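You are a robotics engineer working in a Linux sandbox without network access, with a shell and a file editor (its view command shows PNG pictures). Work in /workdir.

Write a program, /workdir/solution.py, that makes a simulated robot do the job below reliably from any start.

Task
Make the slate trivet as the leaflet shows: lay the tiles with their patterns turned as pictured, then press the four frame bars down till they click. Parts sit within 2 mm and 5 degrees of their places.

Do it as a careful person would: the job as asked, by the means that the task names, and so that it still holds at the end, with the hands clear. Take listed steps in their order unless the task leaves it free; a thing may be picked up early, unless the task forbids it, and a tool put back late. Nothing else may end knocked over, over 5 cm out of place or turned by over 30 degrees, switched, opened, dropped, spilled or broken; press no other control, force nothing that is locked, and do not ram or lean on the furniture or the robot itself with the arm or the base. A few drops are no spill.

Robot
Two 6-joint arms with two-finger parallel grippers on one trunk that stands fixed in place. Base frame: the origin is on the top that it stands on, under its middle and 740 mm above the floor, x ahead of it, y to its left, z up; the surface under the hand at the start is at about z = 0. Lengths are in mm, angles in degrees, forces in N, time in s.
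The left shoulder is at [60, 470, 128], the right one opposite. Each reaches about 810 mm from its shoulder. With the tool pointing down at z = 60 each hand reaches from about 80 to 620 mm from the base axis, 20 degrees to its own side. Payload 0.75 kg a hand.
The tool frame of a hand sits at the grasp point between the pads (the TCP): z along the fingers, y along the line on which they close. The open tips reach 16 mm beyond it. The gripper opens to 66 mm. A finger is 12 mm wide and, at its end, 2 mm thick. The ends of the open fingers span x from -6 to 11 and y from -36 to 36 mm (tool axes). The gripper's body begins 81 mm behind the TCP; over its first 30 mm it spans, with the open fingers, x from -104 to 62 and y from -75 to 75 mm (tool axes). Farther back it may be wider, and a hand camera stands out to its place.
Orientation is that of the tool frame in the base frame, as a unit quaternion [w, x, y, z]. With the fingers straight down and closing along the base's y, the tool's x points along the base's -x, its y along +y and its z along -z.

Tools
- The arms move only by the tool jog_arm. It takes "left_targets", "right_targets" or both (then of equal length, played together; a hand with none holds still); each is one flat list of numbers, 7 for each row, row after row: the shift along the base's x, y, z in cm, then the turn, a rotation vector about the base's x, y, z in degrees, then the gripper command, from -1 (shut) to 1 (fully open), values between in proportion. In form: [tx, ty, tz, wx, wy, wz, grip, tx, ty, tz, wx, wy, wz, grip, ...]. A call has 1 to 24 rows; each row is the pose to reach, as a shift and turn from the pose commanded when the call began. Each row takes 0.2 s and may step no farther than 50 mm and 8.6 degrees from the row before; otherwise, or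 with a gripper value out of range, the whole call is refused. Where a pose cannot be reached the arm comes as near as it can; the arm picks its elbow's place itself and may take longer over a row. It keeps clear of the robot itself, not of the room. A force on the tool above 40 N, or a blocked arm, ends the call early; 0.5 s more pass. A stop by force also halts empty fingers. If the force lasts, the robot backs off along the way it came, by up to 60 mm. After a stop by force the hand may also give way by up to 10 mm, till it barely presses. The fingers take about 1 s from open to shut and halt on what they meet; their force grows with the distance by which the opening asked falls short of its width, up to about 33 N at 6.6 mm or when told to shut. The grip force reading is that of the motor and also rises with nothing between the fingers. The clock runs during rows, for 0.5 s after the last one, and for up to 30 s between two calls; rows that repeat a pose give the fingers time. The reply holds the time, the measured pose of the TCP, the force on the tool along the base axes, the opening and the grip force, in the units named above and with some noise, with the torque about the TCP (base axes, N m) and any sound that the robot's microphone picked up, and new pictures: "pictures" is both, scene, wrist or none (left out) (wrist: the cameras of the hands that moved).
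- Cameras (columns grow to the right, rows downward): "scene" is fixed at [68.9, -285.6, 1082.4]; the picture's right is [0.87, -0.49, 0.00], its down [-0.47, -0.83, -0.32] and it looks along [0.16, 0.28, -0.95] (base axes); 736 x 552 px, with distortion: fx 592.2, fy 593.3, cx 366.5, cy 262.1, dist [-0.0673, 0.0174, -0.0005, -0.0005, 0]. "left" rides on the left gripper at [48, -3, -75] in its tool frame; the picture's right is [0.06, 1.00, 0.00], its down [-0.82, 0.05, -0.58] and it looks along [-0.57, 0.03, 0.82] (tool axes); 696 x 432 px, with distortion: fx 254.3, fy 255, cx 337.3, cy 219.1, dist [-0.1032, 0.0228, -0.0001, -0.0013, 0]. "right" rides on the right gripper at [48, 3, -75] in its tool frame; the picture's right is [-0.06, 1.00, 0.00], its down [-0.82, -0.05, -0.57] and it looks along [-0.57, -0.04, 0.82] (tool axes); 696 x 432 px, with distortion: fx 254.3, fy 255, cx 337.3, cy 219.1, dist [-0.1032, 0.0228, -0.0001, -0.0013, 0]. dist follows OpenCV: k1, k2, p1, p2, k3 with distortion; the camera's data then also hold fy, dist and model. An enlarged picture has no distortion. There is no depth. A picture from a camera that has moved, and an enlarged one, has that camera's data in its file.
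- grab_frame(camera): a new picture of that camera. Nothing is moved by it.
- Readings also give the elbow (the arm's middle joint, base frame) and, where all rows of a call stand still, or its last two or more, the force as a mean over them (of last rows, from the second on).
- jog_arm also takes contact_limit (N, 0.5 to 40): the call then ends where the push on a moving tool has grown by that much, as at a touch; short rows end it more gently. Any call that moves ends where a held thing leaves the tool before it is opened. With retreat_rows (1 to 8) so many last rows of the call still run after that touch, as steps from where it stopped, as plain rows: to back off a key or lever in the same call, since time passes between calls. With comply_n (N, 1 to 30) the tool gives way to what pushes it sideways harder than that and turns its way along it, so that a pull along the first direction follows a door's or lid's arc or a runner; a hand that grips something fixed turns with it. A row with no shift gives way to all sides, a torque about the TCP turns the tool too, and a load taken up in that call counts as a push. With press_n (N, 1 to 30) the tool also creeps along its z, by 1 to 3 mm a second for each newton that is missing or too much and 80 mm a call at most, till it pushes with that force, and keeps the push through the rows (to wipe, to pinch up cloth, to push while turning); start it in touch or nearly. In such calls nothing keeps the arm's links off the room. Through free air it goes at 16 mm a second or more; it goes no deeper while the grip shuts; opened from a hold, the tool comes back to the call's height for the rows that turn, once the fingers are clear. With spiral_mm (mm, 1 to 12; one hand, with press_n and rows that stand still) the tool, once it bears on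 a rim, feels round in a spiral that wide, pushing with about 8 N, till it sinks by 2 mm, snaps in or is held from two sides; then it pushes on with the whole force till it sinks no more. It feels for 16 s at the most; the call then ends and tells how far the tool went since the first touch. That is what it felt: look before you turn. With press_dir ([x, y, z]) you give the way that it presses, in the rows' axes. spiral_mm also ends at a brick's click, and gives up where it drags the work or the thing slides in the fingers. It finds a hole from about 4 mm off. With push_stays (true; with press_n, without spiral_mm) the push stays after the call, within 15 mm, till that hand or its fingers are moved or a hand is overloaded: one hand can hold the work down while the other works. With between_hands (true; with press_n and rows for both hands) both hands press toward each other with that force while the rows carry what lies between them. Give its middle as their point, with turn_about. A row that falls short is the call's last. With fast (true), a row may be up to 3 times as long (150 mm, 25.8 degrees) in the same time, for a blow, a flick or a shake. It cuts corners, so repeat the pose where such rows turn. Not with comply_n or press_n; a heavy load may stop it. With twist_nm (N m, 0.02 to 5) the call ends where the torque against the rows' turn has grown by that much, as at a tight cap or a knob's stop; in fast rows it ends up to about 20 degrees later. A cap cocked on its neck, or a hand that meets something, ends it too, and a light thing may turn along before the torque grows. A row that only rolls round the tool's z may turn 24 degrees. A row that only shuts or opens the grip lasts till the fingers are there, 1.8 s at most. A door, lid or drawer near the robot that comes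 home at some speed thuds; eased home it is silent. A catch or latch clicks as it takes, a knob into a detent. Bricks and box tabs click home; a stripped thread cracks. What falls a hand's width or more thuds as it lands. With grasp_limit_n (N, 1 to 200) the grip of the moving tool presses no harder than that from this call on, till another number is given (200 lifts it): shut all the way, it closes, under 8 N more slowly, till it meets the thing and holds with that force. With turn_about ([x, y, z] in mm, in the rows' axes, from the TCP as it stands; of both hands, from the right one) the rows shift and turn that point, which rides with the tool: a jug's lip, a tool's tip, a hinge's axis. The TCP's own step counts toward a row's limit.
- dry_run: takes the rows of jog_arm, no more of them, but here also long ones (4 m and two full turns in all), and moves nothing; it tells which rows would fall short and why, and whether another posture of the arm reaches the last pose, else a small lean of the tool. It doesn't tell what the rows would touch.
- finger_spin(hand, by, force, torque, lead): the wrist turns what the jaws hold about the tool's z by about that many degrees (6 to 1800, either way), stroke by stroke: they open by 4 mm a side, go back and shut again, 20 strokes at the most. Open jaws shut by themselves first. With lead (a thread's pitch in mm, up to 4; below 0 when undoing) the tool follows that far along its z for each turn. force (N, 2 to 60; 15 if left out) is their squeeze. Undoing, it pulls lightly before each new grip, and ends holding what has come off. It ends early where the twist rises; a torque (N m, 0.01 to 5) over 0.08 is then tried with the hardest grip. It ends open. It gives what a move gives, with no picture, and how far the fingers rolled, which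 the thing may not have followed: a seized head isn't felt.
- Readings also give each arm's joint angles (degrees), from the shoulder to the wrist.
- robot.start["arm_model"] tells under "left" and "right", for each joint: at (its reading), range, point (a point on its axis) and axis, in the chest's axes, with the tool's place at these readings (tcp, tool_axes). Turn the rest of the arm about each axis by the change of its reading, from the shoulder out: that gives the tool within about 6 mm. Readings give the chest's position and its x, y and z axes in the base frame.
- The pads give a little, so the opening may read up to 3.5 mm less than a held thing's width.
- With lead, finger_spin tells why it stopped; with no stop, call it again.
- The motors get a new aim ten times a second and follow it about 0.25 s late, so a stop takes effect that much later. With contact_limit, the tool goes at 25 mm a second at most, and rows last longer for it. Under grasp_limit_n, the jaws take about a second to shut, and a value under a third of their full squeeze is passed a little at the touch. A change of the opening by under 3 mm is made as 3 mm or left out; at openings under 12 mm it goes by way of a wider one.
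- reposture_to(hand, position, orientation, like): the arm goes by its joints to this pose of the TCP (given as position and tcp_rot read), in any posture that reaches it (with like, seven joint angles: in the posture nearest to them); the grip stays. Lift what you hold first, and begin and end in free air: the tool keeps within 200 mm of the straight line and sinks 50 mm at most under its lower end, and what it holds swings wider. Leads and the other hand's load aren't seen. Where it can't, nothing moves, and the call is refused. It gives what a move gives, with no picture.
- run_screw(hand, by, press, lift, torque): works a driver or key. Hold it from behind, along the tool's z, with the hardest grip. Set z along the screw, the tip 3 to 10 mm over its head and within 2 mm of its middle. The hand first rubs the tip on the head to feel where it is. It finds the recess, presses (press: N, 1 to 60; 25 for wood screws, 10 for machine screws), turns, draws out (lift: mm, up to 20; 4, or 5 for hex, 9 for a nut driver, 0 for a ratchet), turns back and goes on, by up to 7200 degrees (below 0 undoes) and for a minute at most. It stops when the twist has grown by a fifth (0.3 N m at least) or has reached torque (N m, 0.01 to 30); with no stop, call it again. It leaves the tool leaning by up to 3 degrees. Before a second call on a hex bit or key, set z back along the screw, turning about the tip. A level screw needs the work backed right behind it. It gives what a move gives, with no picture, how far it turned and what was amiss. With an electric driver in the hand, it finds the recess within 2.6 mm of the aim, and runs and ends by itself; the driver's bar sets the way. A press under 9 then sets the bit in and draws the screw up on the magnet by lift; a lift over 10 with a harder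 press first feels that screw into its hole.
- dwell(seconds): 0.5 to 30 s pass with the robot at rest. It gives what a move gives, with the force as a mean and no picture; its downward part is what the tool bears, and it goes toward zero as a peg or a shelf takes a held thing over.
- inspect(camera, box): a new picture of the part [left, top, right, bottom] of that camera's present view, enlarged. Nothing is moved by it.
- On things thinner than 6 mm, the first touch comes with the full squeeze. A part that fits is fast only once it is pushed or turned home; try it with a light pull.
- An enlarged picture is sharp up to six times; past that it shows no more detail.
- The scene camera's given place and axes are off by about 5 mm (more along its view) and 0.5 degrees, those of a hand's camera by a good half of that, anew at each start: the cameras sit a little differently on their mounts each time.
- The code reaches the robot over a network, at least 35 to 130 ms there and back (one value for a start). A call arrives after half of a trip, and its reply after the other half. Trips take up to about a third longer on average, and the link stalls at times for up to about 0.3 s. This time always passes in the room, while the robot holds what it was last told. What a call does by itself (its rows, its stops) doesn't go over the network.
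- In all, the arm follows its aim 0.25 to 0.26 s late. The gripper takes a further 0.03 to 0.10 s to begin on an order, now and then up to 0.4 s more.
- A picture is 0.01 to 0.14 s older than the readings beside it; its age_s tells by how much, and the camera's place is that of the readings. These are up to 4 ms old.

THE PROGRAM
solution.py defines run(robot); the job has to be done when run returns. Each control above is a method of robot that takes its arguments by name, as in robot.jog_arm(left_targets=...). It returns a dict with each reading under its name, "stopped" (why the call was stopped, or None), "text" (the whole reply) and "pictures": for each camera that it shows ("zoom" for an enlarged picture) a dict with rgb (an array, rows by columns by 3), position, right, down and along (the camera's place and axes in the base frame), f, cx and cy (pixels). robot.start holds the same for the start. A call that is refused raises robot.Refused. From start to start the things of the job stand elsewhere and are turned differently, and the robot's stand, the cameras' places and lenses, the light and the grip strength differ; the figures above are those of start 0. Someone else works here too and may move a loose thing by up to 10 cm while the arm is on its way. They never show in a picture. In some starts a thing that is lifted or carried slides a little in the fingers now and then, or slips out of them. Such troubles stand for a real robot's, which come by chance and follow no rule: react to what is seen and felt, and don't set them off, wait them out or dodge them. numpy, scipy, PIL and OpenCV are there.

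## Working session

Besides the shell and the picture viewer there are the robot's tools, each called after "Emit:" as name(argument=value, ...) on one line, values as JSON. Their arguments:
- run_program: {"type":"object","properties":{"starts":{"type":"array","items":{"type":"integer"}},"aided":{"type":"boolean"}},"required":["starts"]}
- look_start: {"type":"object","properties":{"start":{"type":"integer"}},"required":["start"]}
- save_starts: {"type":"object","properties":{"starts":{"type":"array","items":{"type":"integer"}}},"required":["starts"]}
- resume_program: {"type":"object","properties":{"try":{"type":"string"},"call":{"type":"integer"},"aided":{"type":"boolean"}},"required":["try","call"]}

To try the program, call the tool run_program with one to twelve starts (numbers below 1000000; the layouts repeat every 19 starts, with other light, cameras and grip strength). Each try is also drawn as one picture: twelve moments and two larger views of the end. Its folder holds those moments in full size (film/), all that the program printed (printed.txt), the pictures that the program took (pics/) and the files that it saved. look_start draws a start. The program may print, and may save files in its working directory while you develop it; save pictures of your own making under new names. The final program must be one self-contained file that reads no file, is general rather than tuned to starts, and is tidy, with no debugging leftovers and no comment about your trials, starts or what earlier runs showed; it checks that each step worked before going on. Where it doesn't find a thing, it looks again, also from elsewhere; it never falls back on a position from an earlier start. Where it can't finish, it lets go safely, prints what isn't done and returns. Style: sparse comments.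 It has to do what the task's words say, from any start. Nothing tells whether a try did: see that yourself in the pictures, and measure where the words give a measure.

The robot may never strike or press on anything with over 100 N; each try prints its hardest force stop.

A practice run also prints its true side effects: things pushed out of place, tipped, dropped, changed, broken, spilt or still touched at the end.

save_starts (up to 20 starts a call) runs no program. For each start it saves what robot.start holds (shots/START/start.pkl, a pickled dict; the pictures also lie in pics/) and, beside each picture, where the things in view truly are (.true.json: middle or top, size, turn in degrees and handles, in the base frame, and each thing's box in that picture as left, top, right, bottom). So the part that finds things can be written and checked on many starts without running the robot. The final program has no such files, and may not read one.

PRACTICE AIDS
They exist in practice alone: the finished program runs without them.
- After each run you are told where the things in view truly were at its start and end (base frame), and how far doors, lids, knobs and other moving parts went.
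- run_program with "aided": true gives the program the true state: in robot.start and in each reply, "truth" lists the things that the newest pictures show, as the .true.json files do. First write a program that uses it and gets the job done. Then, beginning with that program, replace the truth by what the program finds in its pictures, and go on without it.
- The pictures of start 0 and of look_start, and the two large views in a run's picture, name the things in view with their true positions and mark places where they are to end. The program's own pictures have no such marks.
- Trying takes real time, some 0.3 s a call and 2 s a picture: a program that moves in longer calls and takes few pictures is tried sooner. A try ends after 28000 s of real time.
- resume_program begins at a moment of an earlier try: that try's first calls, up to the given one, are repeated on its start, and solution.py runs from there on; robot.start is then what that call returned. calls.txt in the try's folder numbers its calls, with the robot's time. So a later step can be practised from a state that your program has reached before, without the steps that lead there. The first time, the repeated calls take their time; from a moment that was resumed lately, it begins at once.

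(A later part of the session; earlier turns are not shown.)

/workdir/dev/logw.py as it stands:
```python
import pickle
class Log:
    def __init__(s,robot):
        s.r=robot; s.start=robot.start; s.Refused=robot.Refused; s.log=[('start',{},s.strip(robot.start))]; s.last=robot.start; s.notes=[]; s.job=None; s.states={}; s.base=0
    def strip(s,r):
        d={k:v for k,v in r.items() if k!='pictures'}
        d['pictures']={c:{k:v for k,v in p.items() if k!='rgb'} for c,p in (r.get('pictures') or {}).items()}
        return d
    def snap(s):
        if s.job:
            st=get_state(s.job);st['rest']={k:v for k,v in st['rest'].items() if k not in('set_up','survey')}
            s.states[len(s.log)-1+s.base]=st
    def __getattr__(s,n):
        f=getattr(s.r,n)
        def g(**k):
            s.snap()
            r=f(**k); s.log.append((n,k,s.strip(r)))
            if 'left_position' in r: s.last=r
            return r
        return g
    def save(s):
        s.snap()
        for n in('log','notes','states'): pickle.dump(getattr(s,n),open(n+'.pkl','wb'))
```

```bash
cd /workdir/dev; ls -la; wc -l p*.py; cat mk.sh; cat p1.py p2.py p3.py
```

```text
total 316
drwxr-xr-x 2 agent agent  4096 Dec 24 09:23 .
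drwxr-xr-x 9 agent agent  4096 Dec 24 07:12 ..
-rw-r--r-- 1 agent agent 23440 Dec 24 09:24 R.py
-rw-r--r-- 1 agent agent   508 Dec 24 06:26 a1.py
-rw-r--r-- 1 agent agent  1815 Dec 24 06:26 a2.py
-rw-r--r-- 1 agent agent  1600 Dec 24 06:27 a3.py
-rw-r--r-- 1 agent agent   838 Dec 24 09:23 bars.py
-rw-r--r-- 1 agent agent  1383 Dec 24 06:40 e1.py
-rw-r--r-- 1 agent agent   410 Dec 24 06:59 e2.py
-rw-r--r-- 1 agent agent  2365 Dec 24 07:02 e3.py
-rw-r--r-- 1 agent agent   269 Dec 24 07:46 ed.py
-rw-r--r-- 1 agent agent   710 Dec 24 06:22 f1.py
-rw-r--r-- 1 agent agent  2446 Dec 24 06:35 f2.py
-rw-r--r-- 1 agent agent  2474 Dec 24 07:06 f3.py
-rw-r--r-- 1 agent agent  1173 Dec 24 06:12 g0.py
-rw-r--r-- 1 agent agent  4690 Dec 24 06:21 g1.py
-rw-r--r-- 1 agent agent  1437 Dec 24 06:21 g2.py
-rw-r--r-- 1 agent agent  3668 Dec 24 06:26 g3.py
-rw-r--r-- 1 agent agent  1247 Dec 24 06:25 g4.py
-rw-r--r-- 1 agent agent  1782 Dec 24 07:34 lib.py
-rw-r--r-- 1 agent agent   968 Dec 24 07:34 logw.py
-rw-r--r-- 1 agent agent   146 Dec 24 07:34 mk.sh
-rw-r--r-- 1 agent agent  1912 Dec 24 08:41 p1.py
-rw-r--r-- 1 agent agent  8594 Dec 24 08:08 p2.py
-rw-r--r-- 1 agent agent  4873 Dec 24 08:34 p3.py
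-rw-r--r-- 1 agent agent 10947 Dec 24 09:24 p4.py
-rw-r--r-- 1 agent agent 11485 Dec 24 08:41 p5.py
-rw-r--r-- 1 agent agent  6938 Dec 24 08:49 p6.py
-rw-r--r-- 1 agent agent 34408 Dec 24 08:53 p7.py
-rw-r--r-- 1 agent agent 29878 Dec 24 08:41 p7_old.py
-rw-r--r-- 1 agent agent  1802 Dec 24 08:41 pl.py
-rw-r--r-- 1 agent agent   801 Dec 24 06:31 plot.py
-rw-r--r-- 1 agent agent   312 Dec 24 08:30 q1.py
-rw-r--r-- 1 agent agent   868 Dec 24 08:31 q2.py
-rw-r--r-- 1 agent agent  1360 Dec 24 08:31 q3.py
-rw-r--r-- 1 agent agent   871 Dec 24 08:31 q4.py
-rw-r--r-- 1 agent agent   755 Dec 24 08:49 q5.py
-rw-r--r-- 1 agent agent  1312 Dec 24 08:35 q6.py
-rw-r--r-- 1 agent agent   230 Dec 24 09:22 q7.py
-rw-r--r-- 1 agent agent   587 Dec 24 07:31 replay.py
-rw-r--r-- 1 agent agent   246 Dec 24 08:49 res.py
-rw-r--r-- 1 agent agent  1190 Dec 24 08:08 s1.py
-rw-r--r-- 1 agent agent  1377 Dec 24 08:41 state.py
-rw-r--r-- 1 agent agent   711 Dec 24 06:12 t1.py
-rw-r--r-- 1 agent agent   844 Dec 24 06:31 t2.py
-rw-r--r-- 1 agent agent   791 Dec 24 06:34 t3.py
-rw-r--r-- 1 agent agent  1161 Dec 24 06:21 util.py
-rw-r--r-- 1 agent agent  1207 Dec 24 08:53 wrap.py
-rw-r--r-- 1 agent agent  1502 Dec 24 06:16 x0.py
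-rw-r--r-- 1 agent agent  1581 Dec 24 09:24 x1.py
    80 p1.py
   162 p2.py
   107 p3.py
   230 p4.py
   225 p5.py
   148 p6.py
   702 p7.py
   608 p7_old.py
    31 pl.py
    14 plot.py
  2307 total
cd /workdir/dev; cat p1.py p2.py p3.py p4.py p5.py p6.py p7.py logw.py state.py $@ wrap.py > ../solution.py; python3 -m py_compile ../solution.py
"""Lays the tiles of the slate trivet and presses its frame bars home.

Every part is found in pictures by fitting its edges. The hand cameras measure the
part and the base together, so that the soft arms' errors drop out.
"""
import itertools
from collections import Counter, namedtuple

import cv2
import numpy as np
from scipy.spatial.transform import Rotation

X, Y, Z = np.eye(3)


# ---------------------------------------------------------------- poses

def pose(turn=(0, 0, 0), shift=(0, 0, 0)):
    """4x4 pose from a rotation vector in degrees and a shift in mm."""
    T = np.eye(4)
    T[:3, :3] = cv2.Rodrigues(np.radians(np.asarray(turn, float)))[0]
    T[:3, 3] = shift
    return T


def shifted(x=0.0, y=0.0, z=0.0):
    return pose(shift=(x, y, z))


def frame(axes, origin):
    """The pose whose x, y and z axes are nearest to those given."""
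    u, _, vt = np.linalg.svd(np.array(axes, float).T)
    T = pose(shift=origin)
    T[:3, :3] = u @ vt
    return T


def inv(T):
    U = np.eye(4)
    U[:3, :3] = T[:3, :3].T
    U[:3, 3] = -T[:3, :3].T @ T[:3, 3]
    return U


def apply(T, points):
    return np.asarray(points, float) @ T[:3, :3].T + T[:3, 3]


def turn_of(T):
    return Rotation.from_matrix(T[:3, :3]).as_rotvec(degrees=True)


def gap(A, B):
    """Turn and shift, in the common frame's axes, that lead from pose A to pose B."""
    return turn_of(B[:3, :3] @ A[:3, :3].T), B[:3, 3] - A[:3, 3]


def about(point, turn, shift=(0, 0, 0)):
    return pose(shift=np.add(point, shift)) @ pose(turn) @ pose(shift=np.negative(point))


def heading(T):
    return np.degrees(np.arctan2(T[1, 0], T[0, 0]))


def lean(T):
    return np.degrees(np.arccos(np.clip(T[2, 2], -1, 1)))


def wrap(angle, period=360.0):
    return (angle + period / 2) % period - period / 2


def length(v):
    return np.linalg.norm(v, axis=-1)


def unit(v):
    return v / (length(v)[..., None] + 1e-12)


# ---------------------------------------------------------------- edge fitting

class View:
    """One picture with its lens; `given` is the camera's pose as the robot reports it."""

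    def __init__(self, picture):
        self.rgb = cv2.GaussianBlur(picture["rgb"].astype(np.float32), (0, 0), 0.7)
        self.size = np.array(self.rgb.shape[1::-1])
        self.focal = np.array([picture["f"], picture.get("fy", picture["f"])])
        self.centre = np.array([picture["cx"], picture["cy"]])
        self.dist = picture.get("dist")
        self.given = frame([picture[k] for k in ("right", "down", "along")], picture["position"])
        self.pose, self.q = self.given, None
        self.clear = np.ones(self.rgb.shape[:2], np.uint8)

    def pixels(self, points):
        xy = np.clip(points[..., :2] / np.maximum(points[..., 2:], 1.0), -20, 20)
        if self.dist is not None:
            k1, k2, p1, p2, k3 = self.dist
            x, y = xy[..., 0], xy[..., 1]
            r = x * x + y * y
            g = 1 + r * (k1 + r * (k2 + r * k3))
            xy = np.stack([x * g + 2 * p1 * x * y + p2 * (r + 2 * x * x),
                           y * g + 2 * p2 * x * y + p1 * (r + 2 * y * y)], -1)
        return np.clip(xy * self.focal + self.centre, -2e4, 2e4)

    def colours(self, uv):
        maps = uv.reshape(len(uv), -1, 2).astype(np.float32)
        out = cv2.remap(self.rgb, maps, None, cv2.INTER_LINEAR, borderMode=cv2.BORDER_REPLICATE)
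        return out.reshape(*uv.shape[:-1], 3)

    def shows(self, uv):
        inside = ((uv > 2) & (uv < self.size - 3)).all(-1)
        at = np.clip(np.rint(uv), 0, self.size - 1).astype(int)
        return inside & (self.clear[at[..., 1], at[..., 0]] > 0)

    def cover(self, points, margin):
        """Marks the outline of these points (camera frame), grown by margin px, as hidden."""
        hull = cv2.convexHull(np.rint(self.pixels(points)).astype(np.int32))
        cv2.fillConvexPoly(self.clear, hull, 0)
        cv2.polylines(self.clear, [hull], True, 0, max(1, int(2 * margin)))

    def flat(self, xs, ys, z):
        """The plane at height z as seen from above: its colours, and where it shows."""
        grid = np.stack([*np.meshgrid(xs, ys, indexing="ij"), np.full((len(xs), len(ys)), z)], -1)
        points = apply(inv(self.pose), grid)
        uv = self.pixels(points)
        return self.colours(uv), self.shows(uv) & (points[..., 2] > 0.4 * length(points))


ANY, DARK, LIGHT = np.zeros(3), np.full(3, -0.58), np.full(3, 0.58)
WHITE, WOOD = np.array([0.0, 0.35, 0.94]), np.array([0.9, -0.3, -0.3])


def edge(a, b, outward, step, colour=ANY, weight=1.0, plain=False):
    """Short pieces of the line a-b, with the colour's step inward and whether the inside is plain."""
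    a, b = np.asarray(a, float), np.asarray(b, float)
    n = max(1, int(round(length(b - a) / step)))
    middles = a + (np.arange(n)[:, None] + 0.5) / n * (b - a)
    rest = np.r_[0.45 * (b - a) / n, outward, colour, weight, plain]
    return np.hstack([middles, np.tile(rest, (n, 1))])


def unhidden(points, boxes):
    """Which points the camera sees past the boxes, each given as (pose, size) in its frame."""
    seen = np.ones(len(points), bool)
    for T, size in boxes:
        start = inv(T)[:3, 3]
        ray = apply(inv(T), points - 0.5 * unit(points)) - start
        ray[abs(ray) < 1e-9] = 1e-9
        half = size / 2 + 0.6 * (X + Y)
        a, b = (-half - start) / ray, (half - start) / ray
        near, far = np.minimum(a, b).max(1), np.maximum(a, b).min(1)
        seen &= ~((near < far) & (near < 1) & (far > 0))
    return seen


def edge_peaks(view, middle, span, normal, colour, plain, reach, count):
    """Offsets along each normal, and strengths, of the sharpest colour steps within reach."""
    offsets = np.arange(-np.ceil(reach.max()) - 2, np.ceil(reach.max()) + 2.1)
    line = middle[:, None] + offsets[:, None] * normal[:, None]
    strip = line[:, None] + np.linspace(-1, 1, 7)[:, None, None] * span[:, None, None]
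    profile = view.colours(strip).mean(1)
    step = profile[:, :-2] - profile[:, 2:]
    signed = (step * colour[:, None]).sum(2)
    slope = np.where(colour.any(1)[:, None], signed, length(step))
    level = profile[:, 1:-1].mean(2)
    slope = slope * (130 / (level + 30)) ** 0.5
    a, b, c = slope[:, :-2], slope[:, 1:-1], slope[:, 2:]
    where = offsets[2:-2] + 0.5 * (a - c) / np.minimum(a - 2 * b + c, -1e-6)
    peak = (b >= a) & (b > c) & (abs(where) <= reach[:, None]) & view.shows(line[:, 2:-2])
    height = np.where(peak, np.maximum(b - 4, 0), 0)
    best = np.argsort(-height, 1)[:, :count]
    height = np.take_along_axis(height, best, 1)
    where = np.clip(np.take_along_axis(where, best, 1), -999, 999)
    spots = middle[:, None, None] + (where[..., None] - (3, 7, 11))[..., None] * normal[:, None, None]
    inside = view.colours(spots[:, None] + np.linspace(-1, 1, 3)[:, None, None, None] * span[:, None, None, None]).mean(1)
    patchy = length(inside[:, :, 1:] - inside[:, :, :1]).max(2) * plain[:, None]
    return where, height / (height + 14) * (0.35 + 0.65 / (1 + (patchy / 20) ** 4))


class Fit:
    """A fitted pose, the share of its edges that the picture bears out, and its spread."""

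    def __init__(self, T, support=0.0, pieces=0, spread=None, score=0.0):
        self.T, self.support, self.pieces, self.score = T, support, pieces, score
        self.spread = np.full(6, 99.0) if spread is None else spread


def fit(view, T, model, doubt, pivot=(0, 0, 0), boxes=(), tries=150):
    """Fits a model's pose T in the camera frame, starting from many guesses at once.

    model(eye) gives the edges seen from eye. doubt is the spread of T: turns about the
    pivot and shifts, in the model's axes. boxes (camera frame) may hide edges.
    """
    doubt = np.asarray(doubt, float)
    rng = np.random.default_rng(0)
    moved, result = np.zeros(6), Fit(T)
    for scale, starts in ((1.0, tries), (0.25, tries // 4), (0.0, 1)):
        now = T @ about(pivot, moved[:3], moved[3:])
        pieces = model(inv(now)[:3, 3])
        points = apply(now, pieces[:, :3])
        middle = view.pixels(points)
        span = view.pixels(apply(now, pieces[:, :3] + pieces[:, 3:6])) - middle
        keep = (points[:, 2] > 25) & (length(span) > 0.8) & unhidden(points, boxes)
        keep &= view.shows(middle + span) & view.shows(middle - span)
        if keep.sum() < 8:
            return Fit(now)
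        pieces, middle, span = pieces[keep], middle[keep], span[keep]
        normal = unit(span) @ np.array([[0.0, 1.0], [-1.0, 0.0]])
        outward = view.pixels(apply(now, pieces[:, :3] + 0.5 * pieces[:, 6:9])) - middle
        normal *= np.where((normal * outward).sum(1) < 0, -1, 1)[:, None]
        J = np.stack([((view.pixels(apply(T @ about(pivot, d[:3], d[3:]), pieces[:, :3])) - middle)
                       * normal).sum(1) / 0.01 for d in moved + 0.01 * np.eye(6)], 1)
        sway = np.minimum(scale * length(J * doubt), 28.0)
        where, strength = edge_peaks(view, middle, span, normal, pieces[:, 9:12], pieces[:, 13],
                                     2.5 * sway + 3.0, 6 if scale else 2)
        weight = pieces[:, 12]
        guesses = rng.normal(size=(starts, 6)) * doubt * scale
        guesses[0] = 0
        widths = np.geomspace(np.full(len(J), 0.8), 0.8 + 0.45 * sway, 12 if scale else 5)[::-1]
        for width in widths:
            miss = where - (guesses @ J.T)[..., None]
            near = strength * np.exp(-0.5 * (miss / width[:, None]) ** 2)
            share = near / (near.sum(2, keepdims=True) + 0.15)
            trust = share.sum(2) * weight / width ** 2
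            pull = (share * miss).sum(2) * weight / width ** 2
            stiffness = np.einsum("sn,ni,nj->sij", trust, J, J, optimize=True) + np.diag(doubt ** -2.0)
            push = pull @ J - (guesses + moved) / doubt ** 2
            guesses = guesses + np.linalg.solve(stiffness, push[..., None])[..., 0]
        miss = where - (guesses @ J.T)[..., None]
        near = (strength * np.exp(-0.5 * (miss / (1.0 + 0.04 * sway[:, None])) ** 2)).max(2)
        scores = (np.log1p(near / 0.15) - 0.7) @ weight - 0.5 * (((guesses + moved) / doubt) ** 2).sum(1)
        best = scores.argmax()
        moved = moved + guesses[best]
        result = Fit(T @ about(pivot, moved[:3], moved[3:]),
                     (near[best] > 0.15) @ weight / weight.sum(), len(J),
                     np.sqrt(np.diag(np.linalg.inv(stiffness[best]))), scores[best])
        result.dbg = (pieces, middle, normal, where, strength, miss[best], near[best])  # DEV
    return result



# ---------------------------------------------------------------- the things
# World frame: origin in the middle of the base's top face, x away from the robot, z up.
# Hand frame: origin between the fingertips, z up the fingers, y along the jaws, camera at -x.

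PITCH, RIB_WIDTH, RIB_TOP = 52.0, 2.45, 3.0
BASE = np.array([193.0, 245.0])
MAT_TOP, TABLE_TOP = -10.0, -22.0
MAT = np.array([(-187.0, -364.0), (112.0, 364.0)])
PEG_RADIUS, PEG_TOP, HOLE_RADIUS = 3.5, 11.0, 3.8
PEGS = {"short": (50.6, 114.4), "long": (88.45, 86.0)}
HOLES = {"short": 50.6, "long": 86.0}
TILE = np.array([48.0, 48.0, 10.0])
SIZES = {"sun": TILE, "rust": TILE, "gray": TILE, "corner": TILE,
         "short": np.array([157.0, 17.0, 12.0]), "long": np.array([243.0, 17.0, 12.0])}
SIGNS = list(itertools.product((-1, 1), repeat=2))
CORNERS = np.array(list(itertools.product((-0.5, 0.5), repeat=3)))
PEG_FEET = np.array([(a * x, b * y, 0.0) for x, y in PEGS.values() for a, b in SIGNS])


def base_edges(eye):
    found = []
    for axis, (n, m) in enumerate(((3, 4), (4, 3))):
        u, v = np.eye(3)[axis], np.eye(3)[1 - axis]
        for i, j, s in itertools.product(range(n + 1), range(m), (-1, 1)):
            across = (i - n / 2) * PITCH + s * RIB_WIDTH / 2
            c = u * across + v * (j - (m - 1) / 2) * PITCH + Z * RIB_TOP
            facing = (eye[axis] - across) * s > 0
            found.append(edge(c - 21 * v, c + 21 * v, s * u, 10, WHITE, 0.5 if facing else 1.0))
        for s in (-1, 1):
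            c, half = s * u * BASE[axis] / 2, BASE[1 - axis] / 2 - 28
            if (eye - c) @ u * s < 0:
                found.append(edge(c - half * v, c + half * v, s * u, 10, WOOD))
    for foot, s in itertools.product(PEG_FEET, (-1, 1)):
        side = s * unit(np.cross(Z, eye - foot))
        c = foot + side * PEG_RADIUS
        found.append(edge(c + Z, c + 7 * Z, side, 3, DARK))
    return np.vstack(found)


def polygon(corners, colour, step):
    corners = np.asarray(corners, float)
    return np.vstack([edge(a, b, unit(np.cross(b - a, Z)), step, colour)
                      for a, b in zip(corners, np.roll(corners, -1, 0))])


def arc(centre, radius, angles):
    return [np.add(centre, (radius * np.cos(a), radius * np.sin(a), 0)) for a in np.radians(angles)]


# The patterns end just short of the sides named with them, and stand in for those sides.
PATTERNS = {"sun": (polygon(arc((23.2, 0, 5.3), 17.15, np.linspace(90, 270, 9)), DARK, 6), X),
            "corner": (polygon([(23.4, 23.4, 5.4), (-23.45, 23.4, 5.4), (23.4, -23.45, 5.4)], LIGHT, 6), X + Y)}


def part_edges(kind, eye):
    half, found, bordered = SIZES[kind] / 2, [], ANY
    if kind in PATTERNS:
        pattern, bordered = PATTERNS[kind]
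        found.append(pattern)
    for axis, (a, b) in itertools.product(range(3), SIGNS):
        along, u, v = np.eye(3)[axis], a * np.eye(3)[(axis + 1) % 3], b * np.eye(3)[(axis + 2) % 3]
        c = (u + v) * half
        top = c[2] * eye[2] > 0
        if max(unit(eye - c) @ u, unit(eye - c) @ v) > 0.02 and not (top and c @ bordered > 0):
            reach = along * (half - 1.5)
            found.append(edge(c - reach, c + reach, u + v, 5 + half[axis] / 20, ANY,
                              1.0 if top else 0.35, top and kind not in HOLES))
    if kind in HOLES and abs(unit(eye)[2]) > 0.3:
        for s in (-1, 1):
            centre = s * HOLES[kind], 0, np.sign(eye[2]) * half[2]
            found.append(polygon(arc(centre, HOLE_RADIUS * 1.05, range(0, 360, 45)), DARK, 9))
    return np.vstack(found)


def trivet_edges(laid, eye):
    found = [base_edges(eye)]
    for part in laid:
        pieces = part_edges(part.kind, apply(inv(part.T), eye))
        pieces = pieces[pieces[:, 12] == 1]
        pieces[:, :9] = (pieces[:, :9].reshape(-1, 3) @ part.T[:3, :3].T).reshape(-1, 9)
        pieces[:, :3] += part.T[:3, 3]
        pieces[:, 12] = 0.4
        found.append(pieces)
    return np.vstack(found)


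def finger_edges(opening):
    found = []
    for s in (-1, 1):
        far, near = np.array([5.03, s * opening / 2, 0]), np.array([-5.03, s * opening / 2, 0])
        outer = near + s * 1.1 * Y
        up_far, up_outer = np.array([0.263, s * 0.051, 1]), np.array([-0.208, s * 0.415, 1])
        found += [edge(near + 0.8 * X, far - 0.8 * X, -Z, 2.4, DARK, 2.0),
                  edge(far + up_far, far + 16 * up_far, X, 3, DARK),
                  edge(outer + up_outer, outer + 19 * up_outer, -X - Z, 3, DARK)]
    return np.vstack(found)


BLADE = np.array([(-5, 0, 0), (5, 0, 0), (-5, 1.2, 0), (5, 1.2, 0),
                  (-17, 25, 57), (-17, 3, 57), (20, 2.8, 56), (20, 25, 56)], float)
KNUCKLE = np.array([(-19, 6, 58), (-21, 38, 59), (-8, 60, 76), (20, 2.8, 56), (18, 4, 85), (18, 60, 85)])


def finger_shapes(opening):
    return [(shape + Y * opening / 2) * (1, s, 1) for shape in (BLADE, KNUCKLE) for s in (-1, 1)]
```

```bash
cd /workdir/dev; cat p4.py p5.py
```

```text
# ---------------------------------------------------------------- the arms

class Trouble(Exception):
    """A step did not work out as it should."""


JOINTS = [0, 1, 3, 4, 5, 6]
PLAY = np.array([0.12, 0.6, 0.35, 0.15, 0.2, 0.15])
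STIFFNESS = np.array([1.0, 3.5, 2.5, 1.5, 2.5, 1.0])  # N m per degree
TIP = shifted(3.5, 0, 16) @ pose((0, 180, 0))
OPEN = 66.0
# Spread of an arm's unknowns: joint zeros, sag, hand mount, and the robot's pose in the world.
ARM_DOUBT = np.r_[[2.5] * 6, 0.3, 0.3, [0.4] * 3, [1.0] * 3, 0.05, 0.05, 2.0, 30, 30, 1.0]


class Arm:
    """One arm, moved in the world frame through a model that its camera keeps calibrated."""

    def __init__(self, robot, side):
        self.robot, self.side = robot, side
        self.sign = 1 if side == "left" else -1
        model = robot.start["arm_model"][side]
        chest = np.array(robot.start["chest position"])
        self.zero = np.array(model["at"], float)[JOINTS]
        self.limits = np.array(model["range"], float)[JOINTS]
        self.pivots = np.array(model["point"])[JOINTS] + chest
        self.axes = unit(np.array(model["axis"])[JOINTS])
        self.tool = frame(model["tool_axes"], model["tcp"] + chest)
        self.stand, self.errors, self.sightings = np.eye(4), np.zeros(len(ARM_DOUBT)), []
        self.rest, self.clicks, self.strains = shifted(270, self.sign * 430, 220), 0, {}
        self.read(robot.start)
        self.aim, self.slack, self.bias, self.grip = self.q, np.zeros(6), np.zeros(6), OPEN
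        self.mount = inv(self.chain(self.q)[0]) @ View(robot.start["pictures"][side]).given
        self.eye = inv(TIP) @ self.mount

    def chain(self, q):
        """The tool's pose and each joint's pivot and axis, in the robot's frame."""
        T, pivots, axes = np.eye(4), [], []
        for pivot, axis, angle in zip(self.pivots, self.axes, q - self.zero):
            pivots.append(apply(T, pivot))
            axes.append(T[:3, :3] @ axis)
            link = pose(axis * angle)
            link[:3, 3] = pivot - link[:3, :3] @ pivot
            T = T @ link
        return T @ self.tool, np.array(pivots), np.array(axes)

    def jacobian(self, q):
        T, pivots, axes = self.chain(q)
        return T, np.vstack([axes.T, np.radians(np.cross(axes, T[:3, 3] - pivots)).T])

    def placed(self, errors=None):
        """The robot's frame in the world."""
        errors = self.errors if errors is None else errors
        return pose(errors[14:17], errors[17:]) @ self.stand

    def shoulder(self):
        return apply(self.placed(), self.pivots[1])

    def hand(self, q=None, errors=None):
        q = self.q if q is None else q
        errors = self.errors if errors is None else errors
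        upper, fore = np.sin(np.radians(q[1] + 11)), np.cos(np.radians(q[1] + q[2] - 90))
        true = q + errors[:6] + np.r_[0, errors[6] * (upper + fore), errors[7] * fore, 0, 0, 0]
        return self.placed(errors) @ self.chain(true)[0] @ TIP @ pose(errors[8:11], errors[11:14])

    def joints_for(self, tool, q):
        """The joint readings, near q, at which the robot reports this tool pose."""
        for _ in range(4):
            T, J = self.jacobian(q)
            J = J / np.repeat([0.06, 0.04], 3)[:, None]
            miss = np.r_[gap(T, tool)] / np.repeat([0.06, 0.04], 3)
            q = q + np.linalg.solve(J.T @ J + 10 * np.eye(6), J.T @ miss)
        return q

    def read(self, reply):
        w, *xyz = reply[self.side + "_tcp_rot"]
        tool = frame(Rotation.from_quat([*xyz, w]).as_matrix().T, reply[self.side + "_position"])
        self.q = self.joints_for(tool, np.array(reply[self.side + "_joint angles"], float)[JOINTS])
        self.opening = reply[self.side + "_grip_width"]
        self.force = np.array(reply[self.side + "_force"])
        self.clicks += any(sound in str(reply.get("heard")) for sound in ("snap", "click"))

    def solve(self, T, q=None):
        """Joints that put the hand at T, or None if it is out of reach."""
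        robot = self.placed()
        if q is None:
            out = apply(inv(robot), apply(T, 200 * Z)) - self.pivots[1]
            bearing = -self.sign * np.degrees(np.arctan2(out[1], out[0]))
            q = np.array([bearing, 20, 80, 0, 80, wrap(bearing + self.sign * heading(T))])
        for _ in range(25):
            turn, shift = gap(self.hand(q), T)
            if length(turn) < 0.01 and length(shift) < 0.03:
                inside = (q > self.limits[:, 0] + 6) & (q < self.limits[:, 1] - 6)
                return q if inside.all() and q[2] > 30 else None
            J = self.jacobian(q + self.errors[:6])[1]
            tip = robot[:3, :3].T @ (shift + np.cross(np.radians(turn), T[:3, :3] @ TIP[:3, 3]))
            step = np.linalg.solve(J.T @ J + 1e-3 * np.eye(6), J.T @ np.r_[turn @ robot[:3, :3], tip])
            q = q + step * min(1, 20 / abs(step).max())
        return None

    def line(self, start, end, step=25.0):
        """Joints along the straight way between two postures."""
        a, b = self.hand(start)[:3, 3], self.hand(end)[:3, 3]
        count = int(max(length(b - a) / step, abs(end - start).max() / 6)) + 1
        way = []
        for t in np.arange(1, count) / count:
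            q = start + t * (end - start)
            T = self.hand(q)
            T[:3, 3] = a + t * (b - a)
            straight = self.solve(T, q)
            way.append(q if straight is None else straight)
        return way + [end]

    def send(self, aims):
        """Commands these joints, a row or more each."""
        rows, last = [], self.aim
        for aim in aims:
            turn, shift = gap(self.chain(last)[0], self.chain(aim)[0])
            count = int(max(length(turn) / 8, length(shift) / 45)) + 1
            rows += list(np.linspace(last, aim, count + 1)[1:])
            last = aim
        for first in range(0, len(rows), 20):
            start, targets = self.chain(self.aim)[0], []
            for aim in rows[first:first + 20]:
                turn, shift = gap(start, self.chain(aim)[0])
                targets += [*(shift / 10), *turn, self.grip / 33 - 1]
            reply = self.robot.jog_arm(**{self.side + "_targets": [float(v) for v in targets]})
            self.aim = aim
            self.read(reply)
            if reply["stopped"]:
                self.aim, self.slack, self.bias = self.q, np.zeros(6), np.zeros(6)
                raise Trouble(f"the {self.side} arm was stopped: {reply['stopped']}")

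    def follow(self, way, touching=False):
        """Runs through these joints, leading each by its friction. In free air it ends unloaded."""
        last, aims = self.aim - self.bias - self.slack if touching else self.q, []
        if not touching:
            self.bias = self.aim - self.q - self.slack
        for q in way:
            self.slack = np.clip(self.slack + 4 * (q - last), -PLAY, PLAY)
            aims.append(q + self.bias + self.slack)
            last = q
        aims += [aims[-1]] * 2
        if not touching:
            aims.append(aims[-1] - self.slack)
            self.slack = np.zeros(6)
        self.send(aims)
        if not touching:
            self.bias = self.aim - self.q

    def goal(self, T):
        q = self.solve(T, self.q)
        q = self.solve(T) if q is None else q
        if q is None:
            raise Trouble("a pose is out of reach")
        return q

    def go(self, T, within=3.0, rounds=4, step=20.0):
        """Moves the hand straight to T and corrects until it is within so many mm (or mm per axis)."""
        goal = self.goal(T)
        for _ in range(rounds):
            self.follow(self.line(self.q, goal, step))
            turn, shift = gap(self.hand(), T)
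            if (abs(shift) < within).all() and length(turn) < 0.7 * np.max(within):
                break

    def push(self, T, force=(0, 0, 0), steps=3):
        """Aims at T against what the hand touches, and so far past it that the soft joints give this force."""
        goal, last = self.goal(T), self.aim - self.bias - self.slack
        _, pivots, axes = self.chain(goal)
        into = inv(self.placed())
        torques = np.cross(axes, apply(into, T[:3, 3]) - pivots) @ into[:3, :3] @ force / 1000
        self.follow(np.linspace(last, goal + torques / STIFFNESS, steps + 1)[1:], touching=True)

    def ease(self, T):
        """Moves on to T, making up for the error so far, and leaves the joints loaded as they are."""
        self.bias = self.aim - self.q - self.slack
        self.push(T)

    def relax(self):
        self.slack = np.zeros(6)
        self.send(np.linspace(self.aim, self.q + self.bias, 3)[1:])

    def set_grip(self, opening):
        self.grip = float(np.clip(opening, 0, OPEN))
        self.send([self.aim] * 3)

    def look(self, box=None):
        """A picture from the hand's camera; its `pose` is the camera's place in the world."""
        if box is None:
            picture = self.robot.grab_frame(camera=self.side)["pictures"][self.side]
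        else:
            picture = self.robot.inspect(camera=self.side, box=[int(v) for v in box])["pictures"]["zoom"]
        view = View(picture)
        self.q = view.q = self.joints_for(view.given @ inv(self.mount), self.q)
        view.pose = self.hand() @ self.eye
        for finger in finger_shapes(self.opening):
            view.cover(apply(inv(self.eye), finger), 0.012 * view.focal[0])
        return view

    def find_fingers(self):
        """Measures where the camera really sits from the open fingertips."""
        view = self.look((200, 110, 480, 284))
        view.clear[:] = 1
        found = fit(view, inv(self.mount) @ TIP, lambda eye: finger_edges(self.opening),
                    [0.3, 0.3, 0.3, 3.5, 3.5, 3.5], tries=600)
        say("fingers", self.side, found.support, inv(found.T)[:3, 3])  # DEV
        if found.support > 0.85:
            self.eye = inv(found.T)
        return found.support > 0.85

    def learn(self, view, base):
        """Refines the arm's model from a fit of the base in one of its pictures."""
        self.sightings = self.sightings[:4] + self.sightings[4:][-9:]
        noise = np.hypot(base.spread / 2, np.repeat([0.12, 0.35], 3))
        self.sightings.append((view.q, inv(base.T) @ inv(self.eye), noise))

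        def misses(errors):
            return np.concatenate([np.r_[gap(self.hand(q, errors), seen)] / noise
                                   for q, seen, noise in self.sightings])

        for _ in range(3 if len(self.sightings) < 5 else 1):
            miss = misses(self.errors)
            J = np.stack([misses(self.errors + d) - miss for d in np.diag(ARM_DOUBT * 1e-3)], 1) / 1e-3
            weight = 1 / (1 + (miss / 3) ** 2) if len(self.sightings) > 4 else np.ones(len(miss))
            self.errors = self.errors - ARM_DOUBT * np.linalg.solve(
                (J.T * weight) @ J + np.eye(J.shape[1]), (J.T * weight) @ miss + self.errors / ARM_DOUBT)
        view.pose, self.strains = self.hand(view.q) @ self.eye, {}


# ---------------------------------------------------------------- finding things

def spot_base(view):
    """The wooden base amid the green mat, in the frame of the view's pose; None if unseen."""
    xs, ys = np.arange(0, 660, 3.0), np.arange(-450, 450, 3.0)
    rgb, seen = view.flat(xs, ys, -TABLE_TOP)
    green = (rgb[..., 1] - rgb[..., 0]) / (rgb[..., 1] + rgb[..., 0] + 20)
    green = (np.clip((green - 0.02) / 0.07, -1, 1) * seen).astype(np.float32)
    grid = np.stack([*np.meshgrid(*[np.arange(-60, 61) * 3.0] * 2, indexing="ij"), np.zeros((121, 121))], -1)
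    best, place = 0.6, None
    for yaw in range(-12, 13, 3):
        beyond = (abs(apply(pose(-Z * yaw), grid)[..., :2]) - BASE / 2).max(-1)
        ring, rim = (beyond > 0) & (beyond < 20), (beyond < 0) & (beyond > -20)
        score = cv2.filter2D(green, -1, (ring / ring.sum() - rim / rim.sum()).astype(np.float32))
        i, j = np.unravel_index(score.argmax(), score.shape)
        if score[i, j] > best:
            best, place = score[i, j], pose(Z * yaw, (xs[i], ys[j], -TABLE_TOP))
    return place


class Part:
    """A tile or a bar. A sun's half disc lies at its +x, a corner's cream at its +x +y."""

    def __init__(self, kind, T, score=0.0):
        self.kind, self.T, self.score, self.size = kind, T, score, SIZES[kind]
        self.place, self.nudged = None, False

    def box(self):
        return self.T, self.size

    def on_its_side(self):
        return self.kind in HOLES and abs(self.T[2, 1]) > abs(self.T[2, 2])

    def width(self, in_hand):
        return abs(np.round(in_hand[1, :3])) @ self.size


def tones(rgb):
    """Redness, yellowness and lightness."""
    log = np.log(rgb + 8)
    return np.stack([log[..., 0] - log[..., 1], log[..., 1] - log[..., 2], log.mean(-1)], -1)


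def read_pattern(view, T):
    """The kind of the tile at T, and T turned to match its pattern; None if it is no tile."""
    x, y = (a.ravel() for a in np.meshgrid(*[np.linspace(-20, 20, 17)] * 2))
    best, result = 1.0, None
    for quarter in range(4):
        turned = T @ pose(Z * 90 * quarter)
        uv = view.pixels(apply(inv(view.pose) @ turned, np.stack([x, y, 0 * x + TILE[2] / 2], 1)))
        tone, seen = tones(view.colours(uv)), view.shows(uv)
        disc = np.hypot(x - 23, y)
        for kind, one, other, channel, least in (("corner", x + y > 4, x + y < -4, 2, 0.25),
                                                 ("sun", disc < 12, disc > 21, 0, 0.16)):
            one, other = tone[one & seen], tone[other & seen]
            if len(one) < 8 or len(other) < 8:
                continue
            contrast = (np.percentile(one[:, channel], 15) - np.percentile(other[:, channel], 85)) / least
            if contrast > best and abs(np.median(other[:, 0]) - 0.02) < 0.17:
                best, result = contrast, (kind, turned)
    if result or seen.sum() < 60:
        return result
    low, high = np.percentile(tone[seen], (8, 92), axis=0)
    if low[0] > 0.26 or low[0] > max(0.15, high[1]):
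        return "rust", T
    if low[0] > -0.16 and high[0] < 0.13 and high[1] < 0.07 and high[2] - low[2] < 0.5 and low[2] > 3.9:
        return "gray", T
    return None


def measure(view, kind, T, doubt, others=(), tries=150):
    """Fits a part near the world pose T; the result is a world pose too."""
    into = inv(view.pose)
    found = fit(view, into @ T, lambda eye: part_edges(kind, eye), doubt,
                boxes=[(into @ other.T, other.size) for other in others], tries=tries)
    found.T = view.pose @ found.T
    return found


def off_the_mat(xy):
    return np.r_[xy - np.clip(xy, MAT[0] + 14, MAT[1] - 14), 0]


def resting_poses(kind, xy, yaw):
    """The ways in which a part seen at xy may lie: flat, on its side, or over the mat's edge."""
    size, flat, outside = SIZES[kind], pose(Z * yaw, (*xy, 0)), off_the_mat(xy)
    floors = [MAT_TOP] * int(length(outside) < 26) + [TABLE_TOP] * int(length(outside) > 16)
    if (abs(xy) < BASE / 2 + 10).all():
        floors = [0.0, TILE[2]]
    poses = [shifted(z=z + size[2] / 2) @ flat for z in floors]
    if kind in HOLES:
        poses += [shifted(z=z + size[1] / 2) @ flat @ pose(X * 90) for z in floors]
    if 0 < length(outside) < (85 if kind in HOLES else 50):
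        hinge = unit(np.cross(Z, outside))
        turns = [hinge * 14, hinge * 26]
        if kind in HOLES:
            along, across = flat[:3, 0], flat[:3, 1]
            turns = [across * np.sign(across @ hinge) * a + along * np.sign(along @ hinge) * b
                     for a, b in ((7, 0), (4, 14), (2, 30))]
        poses += [about((*xy, MAT_TOP + 2), turn) @ shifted(z=MAT_TOP + 2) @ flat for turn in turns]
    return poses


def identify(view, kinds, xy, yaw, others=(), spread=4.0):
    """The part of one of these kinds that the view shows at about xy, or None."""
    best = None
    for kind in kinds:
        doubt = (8, 3, 2, spread * 1.5, spread, spread) if kind in HOLES else (5, 5, 6, spread, spread, 3)
        for T in resting_poses(kind, np.asarray(xy, float), yaw):
            found = measure(view, kind, T, doubt, others)
            found = measure(view, kind, found.T, np.multiply(doubt, 0.5), others, 40)
            named = (kind, found.T) if kind in HOLES else read_pattern(view, found.T)
            if named and found.support > 0.7 and found.pieces > 14 and TABLE_TOP - 4 < found.T[2, 3] < 35:
                if best is None or found.score > best.score:
                    best = Part(*named, found.score)
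    if best and best.kind in PATTERNS:
        best.T = measure(view, best.kind, best.T, (3, 3, 2, 1.5, 1.5, 4), others, 40).T
    # A bar clicks only the right way up; one that has rolled off the mat has its top facing outward.
    if best and best.T[:3, 2] @ (off_the_mat(best.T[:2, 3]) if best.on_its_side() else Z) < 0:
        best.T = best.T @ pose(X * 180)
    return best


def off_limits(points, robot):
    """Where, on the table, the leaflet and the robot's own feet stand."""
    own = apply(inv(robot), points)[..., :2]
    return ((length(own) < 58) | (length(abs(own) - (60, 470)) < 112) | (own[..., 0] < 20)
            | (abs(own[..., 1]) > 580) | (points[..., 0] > 230)
            | (points[..., 0] > 146) & (abs(points[..., 1]) < 225))


def typical(tone, expected, within):
    near = tone[abs(tone[:, 0] - expected[0]) < within, :2]
    return np.median(near, 0) if len(near) > 300 else np.asarray(expected)


def proposals(views, robot, known=()):
    """Where colours that are neither mat nor wood hint at parts: (kinds, xy, yaw) each."""
    step, level = 1.5, -4.0
    xs, ys = np.arange(-400, 240, step), np.arange(-660, 660, step)
    grid = np.stack([*np.meshgrid(xs, ys, indexing="ij"), np.full((len(xs), len(ys)), level)], -1)
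    free = ~off_limits(grid, robot)
    on_mat = ((grid[..., :2] > MAT[0]) & (grid[..., :2] < MAT[1])).all(-1)
    green = (cv2.erode(on_mat.astype(np.uint8), np.ones((17, 17))) > 0) & (abs(grid[..., :2]) > BASE / 2 + 14).any(-1)
    best = np.full(free.shape, 0.55)
    odd, red = np.zeros((2, *free.shape), np.uint8)
    for view in views:
        rgb, seen = view.flat(xs, ys, level)
        tone = tones(rgb)
        wood = typical(tone[~on_mat & free & seen], (0.19, 0.32), 0.1)
        mat = typical(tone[green & seen], wood - (0.37, 0.14), 0.1)
        redness, yellowness = tone[..., 0] - wood[0], tone[..., 1] - wood[1]
        reddish = (redness > 0) & (redness - 0.5 * yellowness > 0.075) | green & (redness > -0.04)
        pale = (tone[..., 0] > mat[0] + 0.075) & (green | (redness + 0.5 * yellowness < -0.14))
        steep = -unit(grid - view.pose[:3, 3])[..., 2] * (seen & free)
        use = steep > best
        best[use], red[use], odd[use] = steep[use], reddish[use], (reddish | pale)[use]
    for part in known:
        outline = (apply(part.T, CORNERS * (part.size + 3))[:, 1::-1] - (ys[0], xs[0])) / step
        for mask in (odd, red):
            cv2.fillConvexPoly(mask, cv2.convexHull(np.rint(outline).astype(np.int32)), 0)

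    def disc(diameter):
        return cv2.getStructuringElement(cv2.MORPH_ELLIPSE, (int(diameter / step) | 1,) * 2)

    def world(column, row):
        return np.array([xs[0] + row * step, ys[0] + column * step])

    odd = cv2.morphologyEx(cv2.morphologyEx(odd, cv2.MORPH_CLOSE, disc(4)), cv2.MORPH_OPEN, disc(8))
    filled = cv2.filter2D(odd.astype(np.float32), -1, disc(56) / disc(56).sum())
    filled *= cv2.filter2D(odd.astype(np.float32), -1, disc(34) / disc(34).sum()) > 0.85
    smooth = cv2.GaussianBlur(odd.astype(np.float32), (0, 0), 2)
    slope = cv2.Sobel(smooth, -1, 0, 1) + 1j * cv2.Sobel(smooth, -1, 1, 0)
    hints, thin = [], red & odd
    while filled.max() > 0.55 and len(hints) < 30:
        row, column = np.unravel_index(filled.argmax(), filled.shape)
        near = slope[max(row - 22, 0):row + 23, max(column - 22, 0):column + 23]
        hints.append((["rust"], world(column, row), np.degrees(np.angle((near ** 4).sum())) / 4))
        cv2.circle(filled, (int(column), int(row)), int(38 / step), 0, -1)
    thin &= 1 - cv2.dilate(cv2.morphologyEx(odd, cv2.MORPH_OPEN, disc(36)), disc(18))
    thin = cv2.morphologyEx(thin, cv2.MORPH_CLOSE, disc(12))
    for contour in cv2.findContours(thin, cv2.RETR_EXTERNAL, cv2.CHAIN_APPROX_NONE)[0]:
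        middle, (a, b), angle = cv2.minAreaRect(contour)
        reach, yaw = max(a, b) * step, 90 - angle if a > b else -angle
        if reach > 90:
            kinds = ["long"] * (reach > 175 or reach < 140) + ["short"] * (reach < 200)
            hints.append((kinds, world(*middle), yaw))
        elif 24 < reach < 44:  # the half disc of a sun whose cream looks like the table
            hints += [(["rust"], world(*middle) + s * 14.5 * pose(Z * yaw)[:2, 1], yaw) for s in (-1, 1)]
    proposals.dbg = (odd, thin, best)  # DEV
    return hints


def parts_in(views, robot, known=()):
    """All parts, besides the known ones, that these views show."""
    parts = []
    for kinds, xy, yaw in proposals(views, robot, known):
        outline = apply(pose(Z * yaw, (*xy, -4)), np.vstack([CORNERS * s for s in (0.4, 0.8, 1.2)]) * SIZES[kinds[0]])

        def worth(view):
            share = view.shows(view.pixels(apply(inv(view.pose), outline))).mean()
            return share and 4 * share + unit(view.pose[:3, 3] - outline.mean(0))[2]

        for view in sorted(filter(worth, views), key=worth, reverse=True)[:2]:
            part = identify(view, kinds, xy, yaw, known)
            if part and all(length(part.T[:3, 3] - other.T[:3, 3]) > 9 for other in [*parts, *known]):
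                parts.append(part)
            if part:
                break
    return parts


def part_on_trivet(view, kind, known):
    """A part of this kind that lies astray on the trivet, where colours tell little; or None."""
    model, yaws = (kind, range(0, 180, 15)) if kind in HOLES else ("rust", range(0, 90, 18))
    fits = [measure(view, model, pose(Z * yaw, (x, y, 13)), (5, 5, 5, 6, 6, 4), tries=24)
            for x, y, yaw in itertools.product(range(-100, 101, 20), range(-120, 121, 20), yaws)]
    fits = [found for found in fits if all(length(found.T[:3, 3] - other.T[:3, 3]) > 7 for other in known)]
    for found in sorted(fits, key=lambda found: -found.score)[:8]:
        part = identify(view, [model], found.T[:2, 3], heading(found.T), known, 2.0)
        if part and part.kind == kind and all(length(part.T[:3, 3] - other.T[:3, 3]) > 7 for other in known):
            return part
    return None
```

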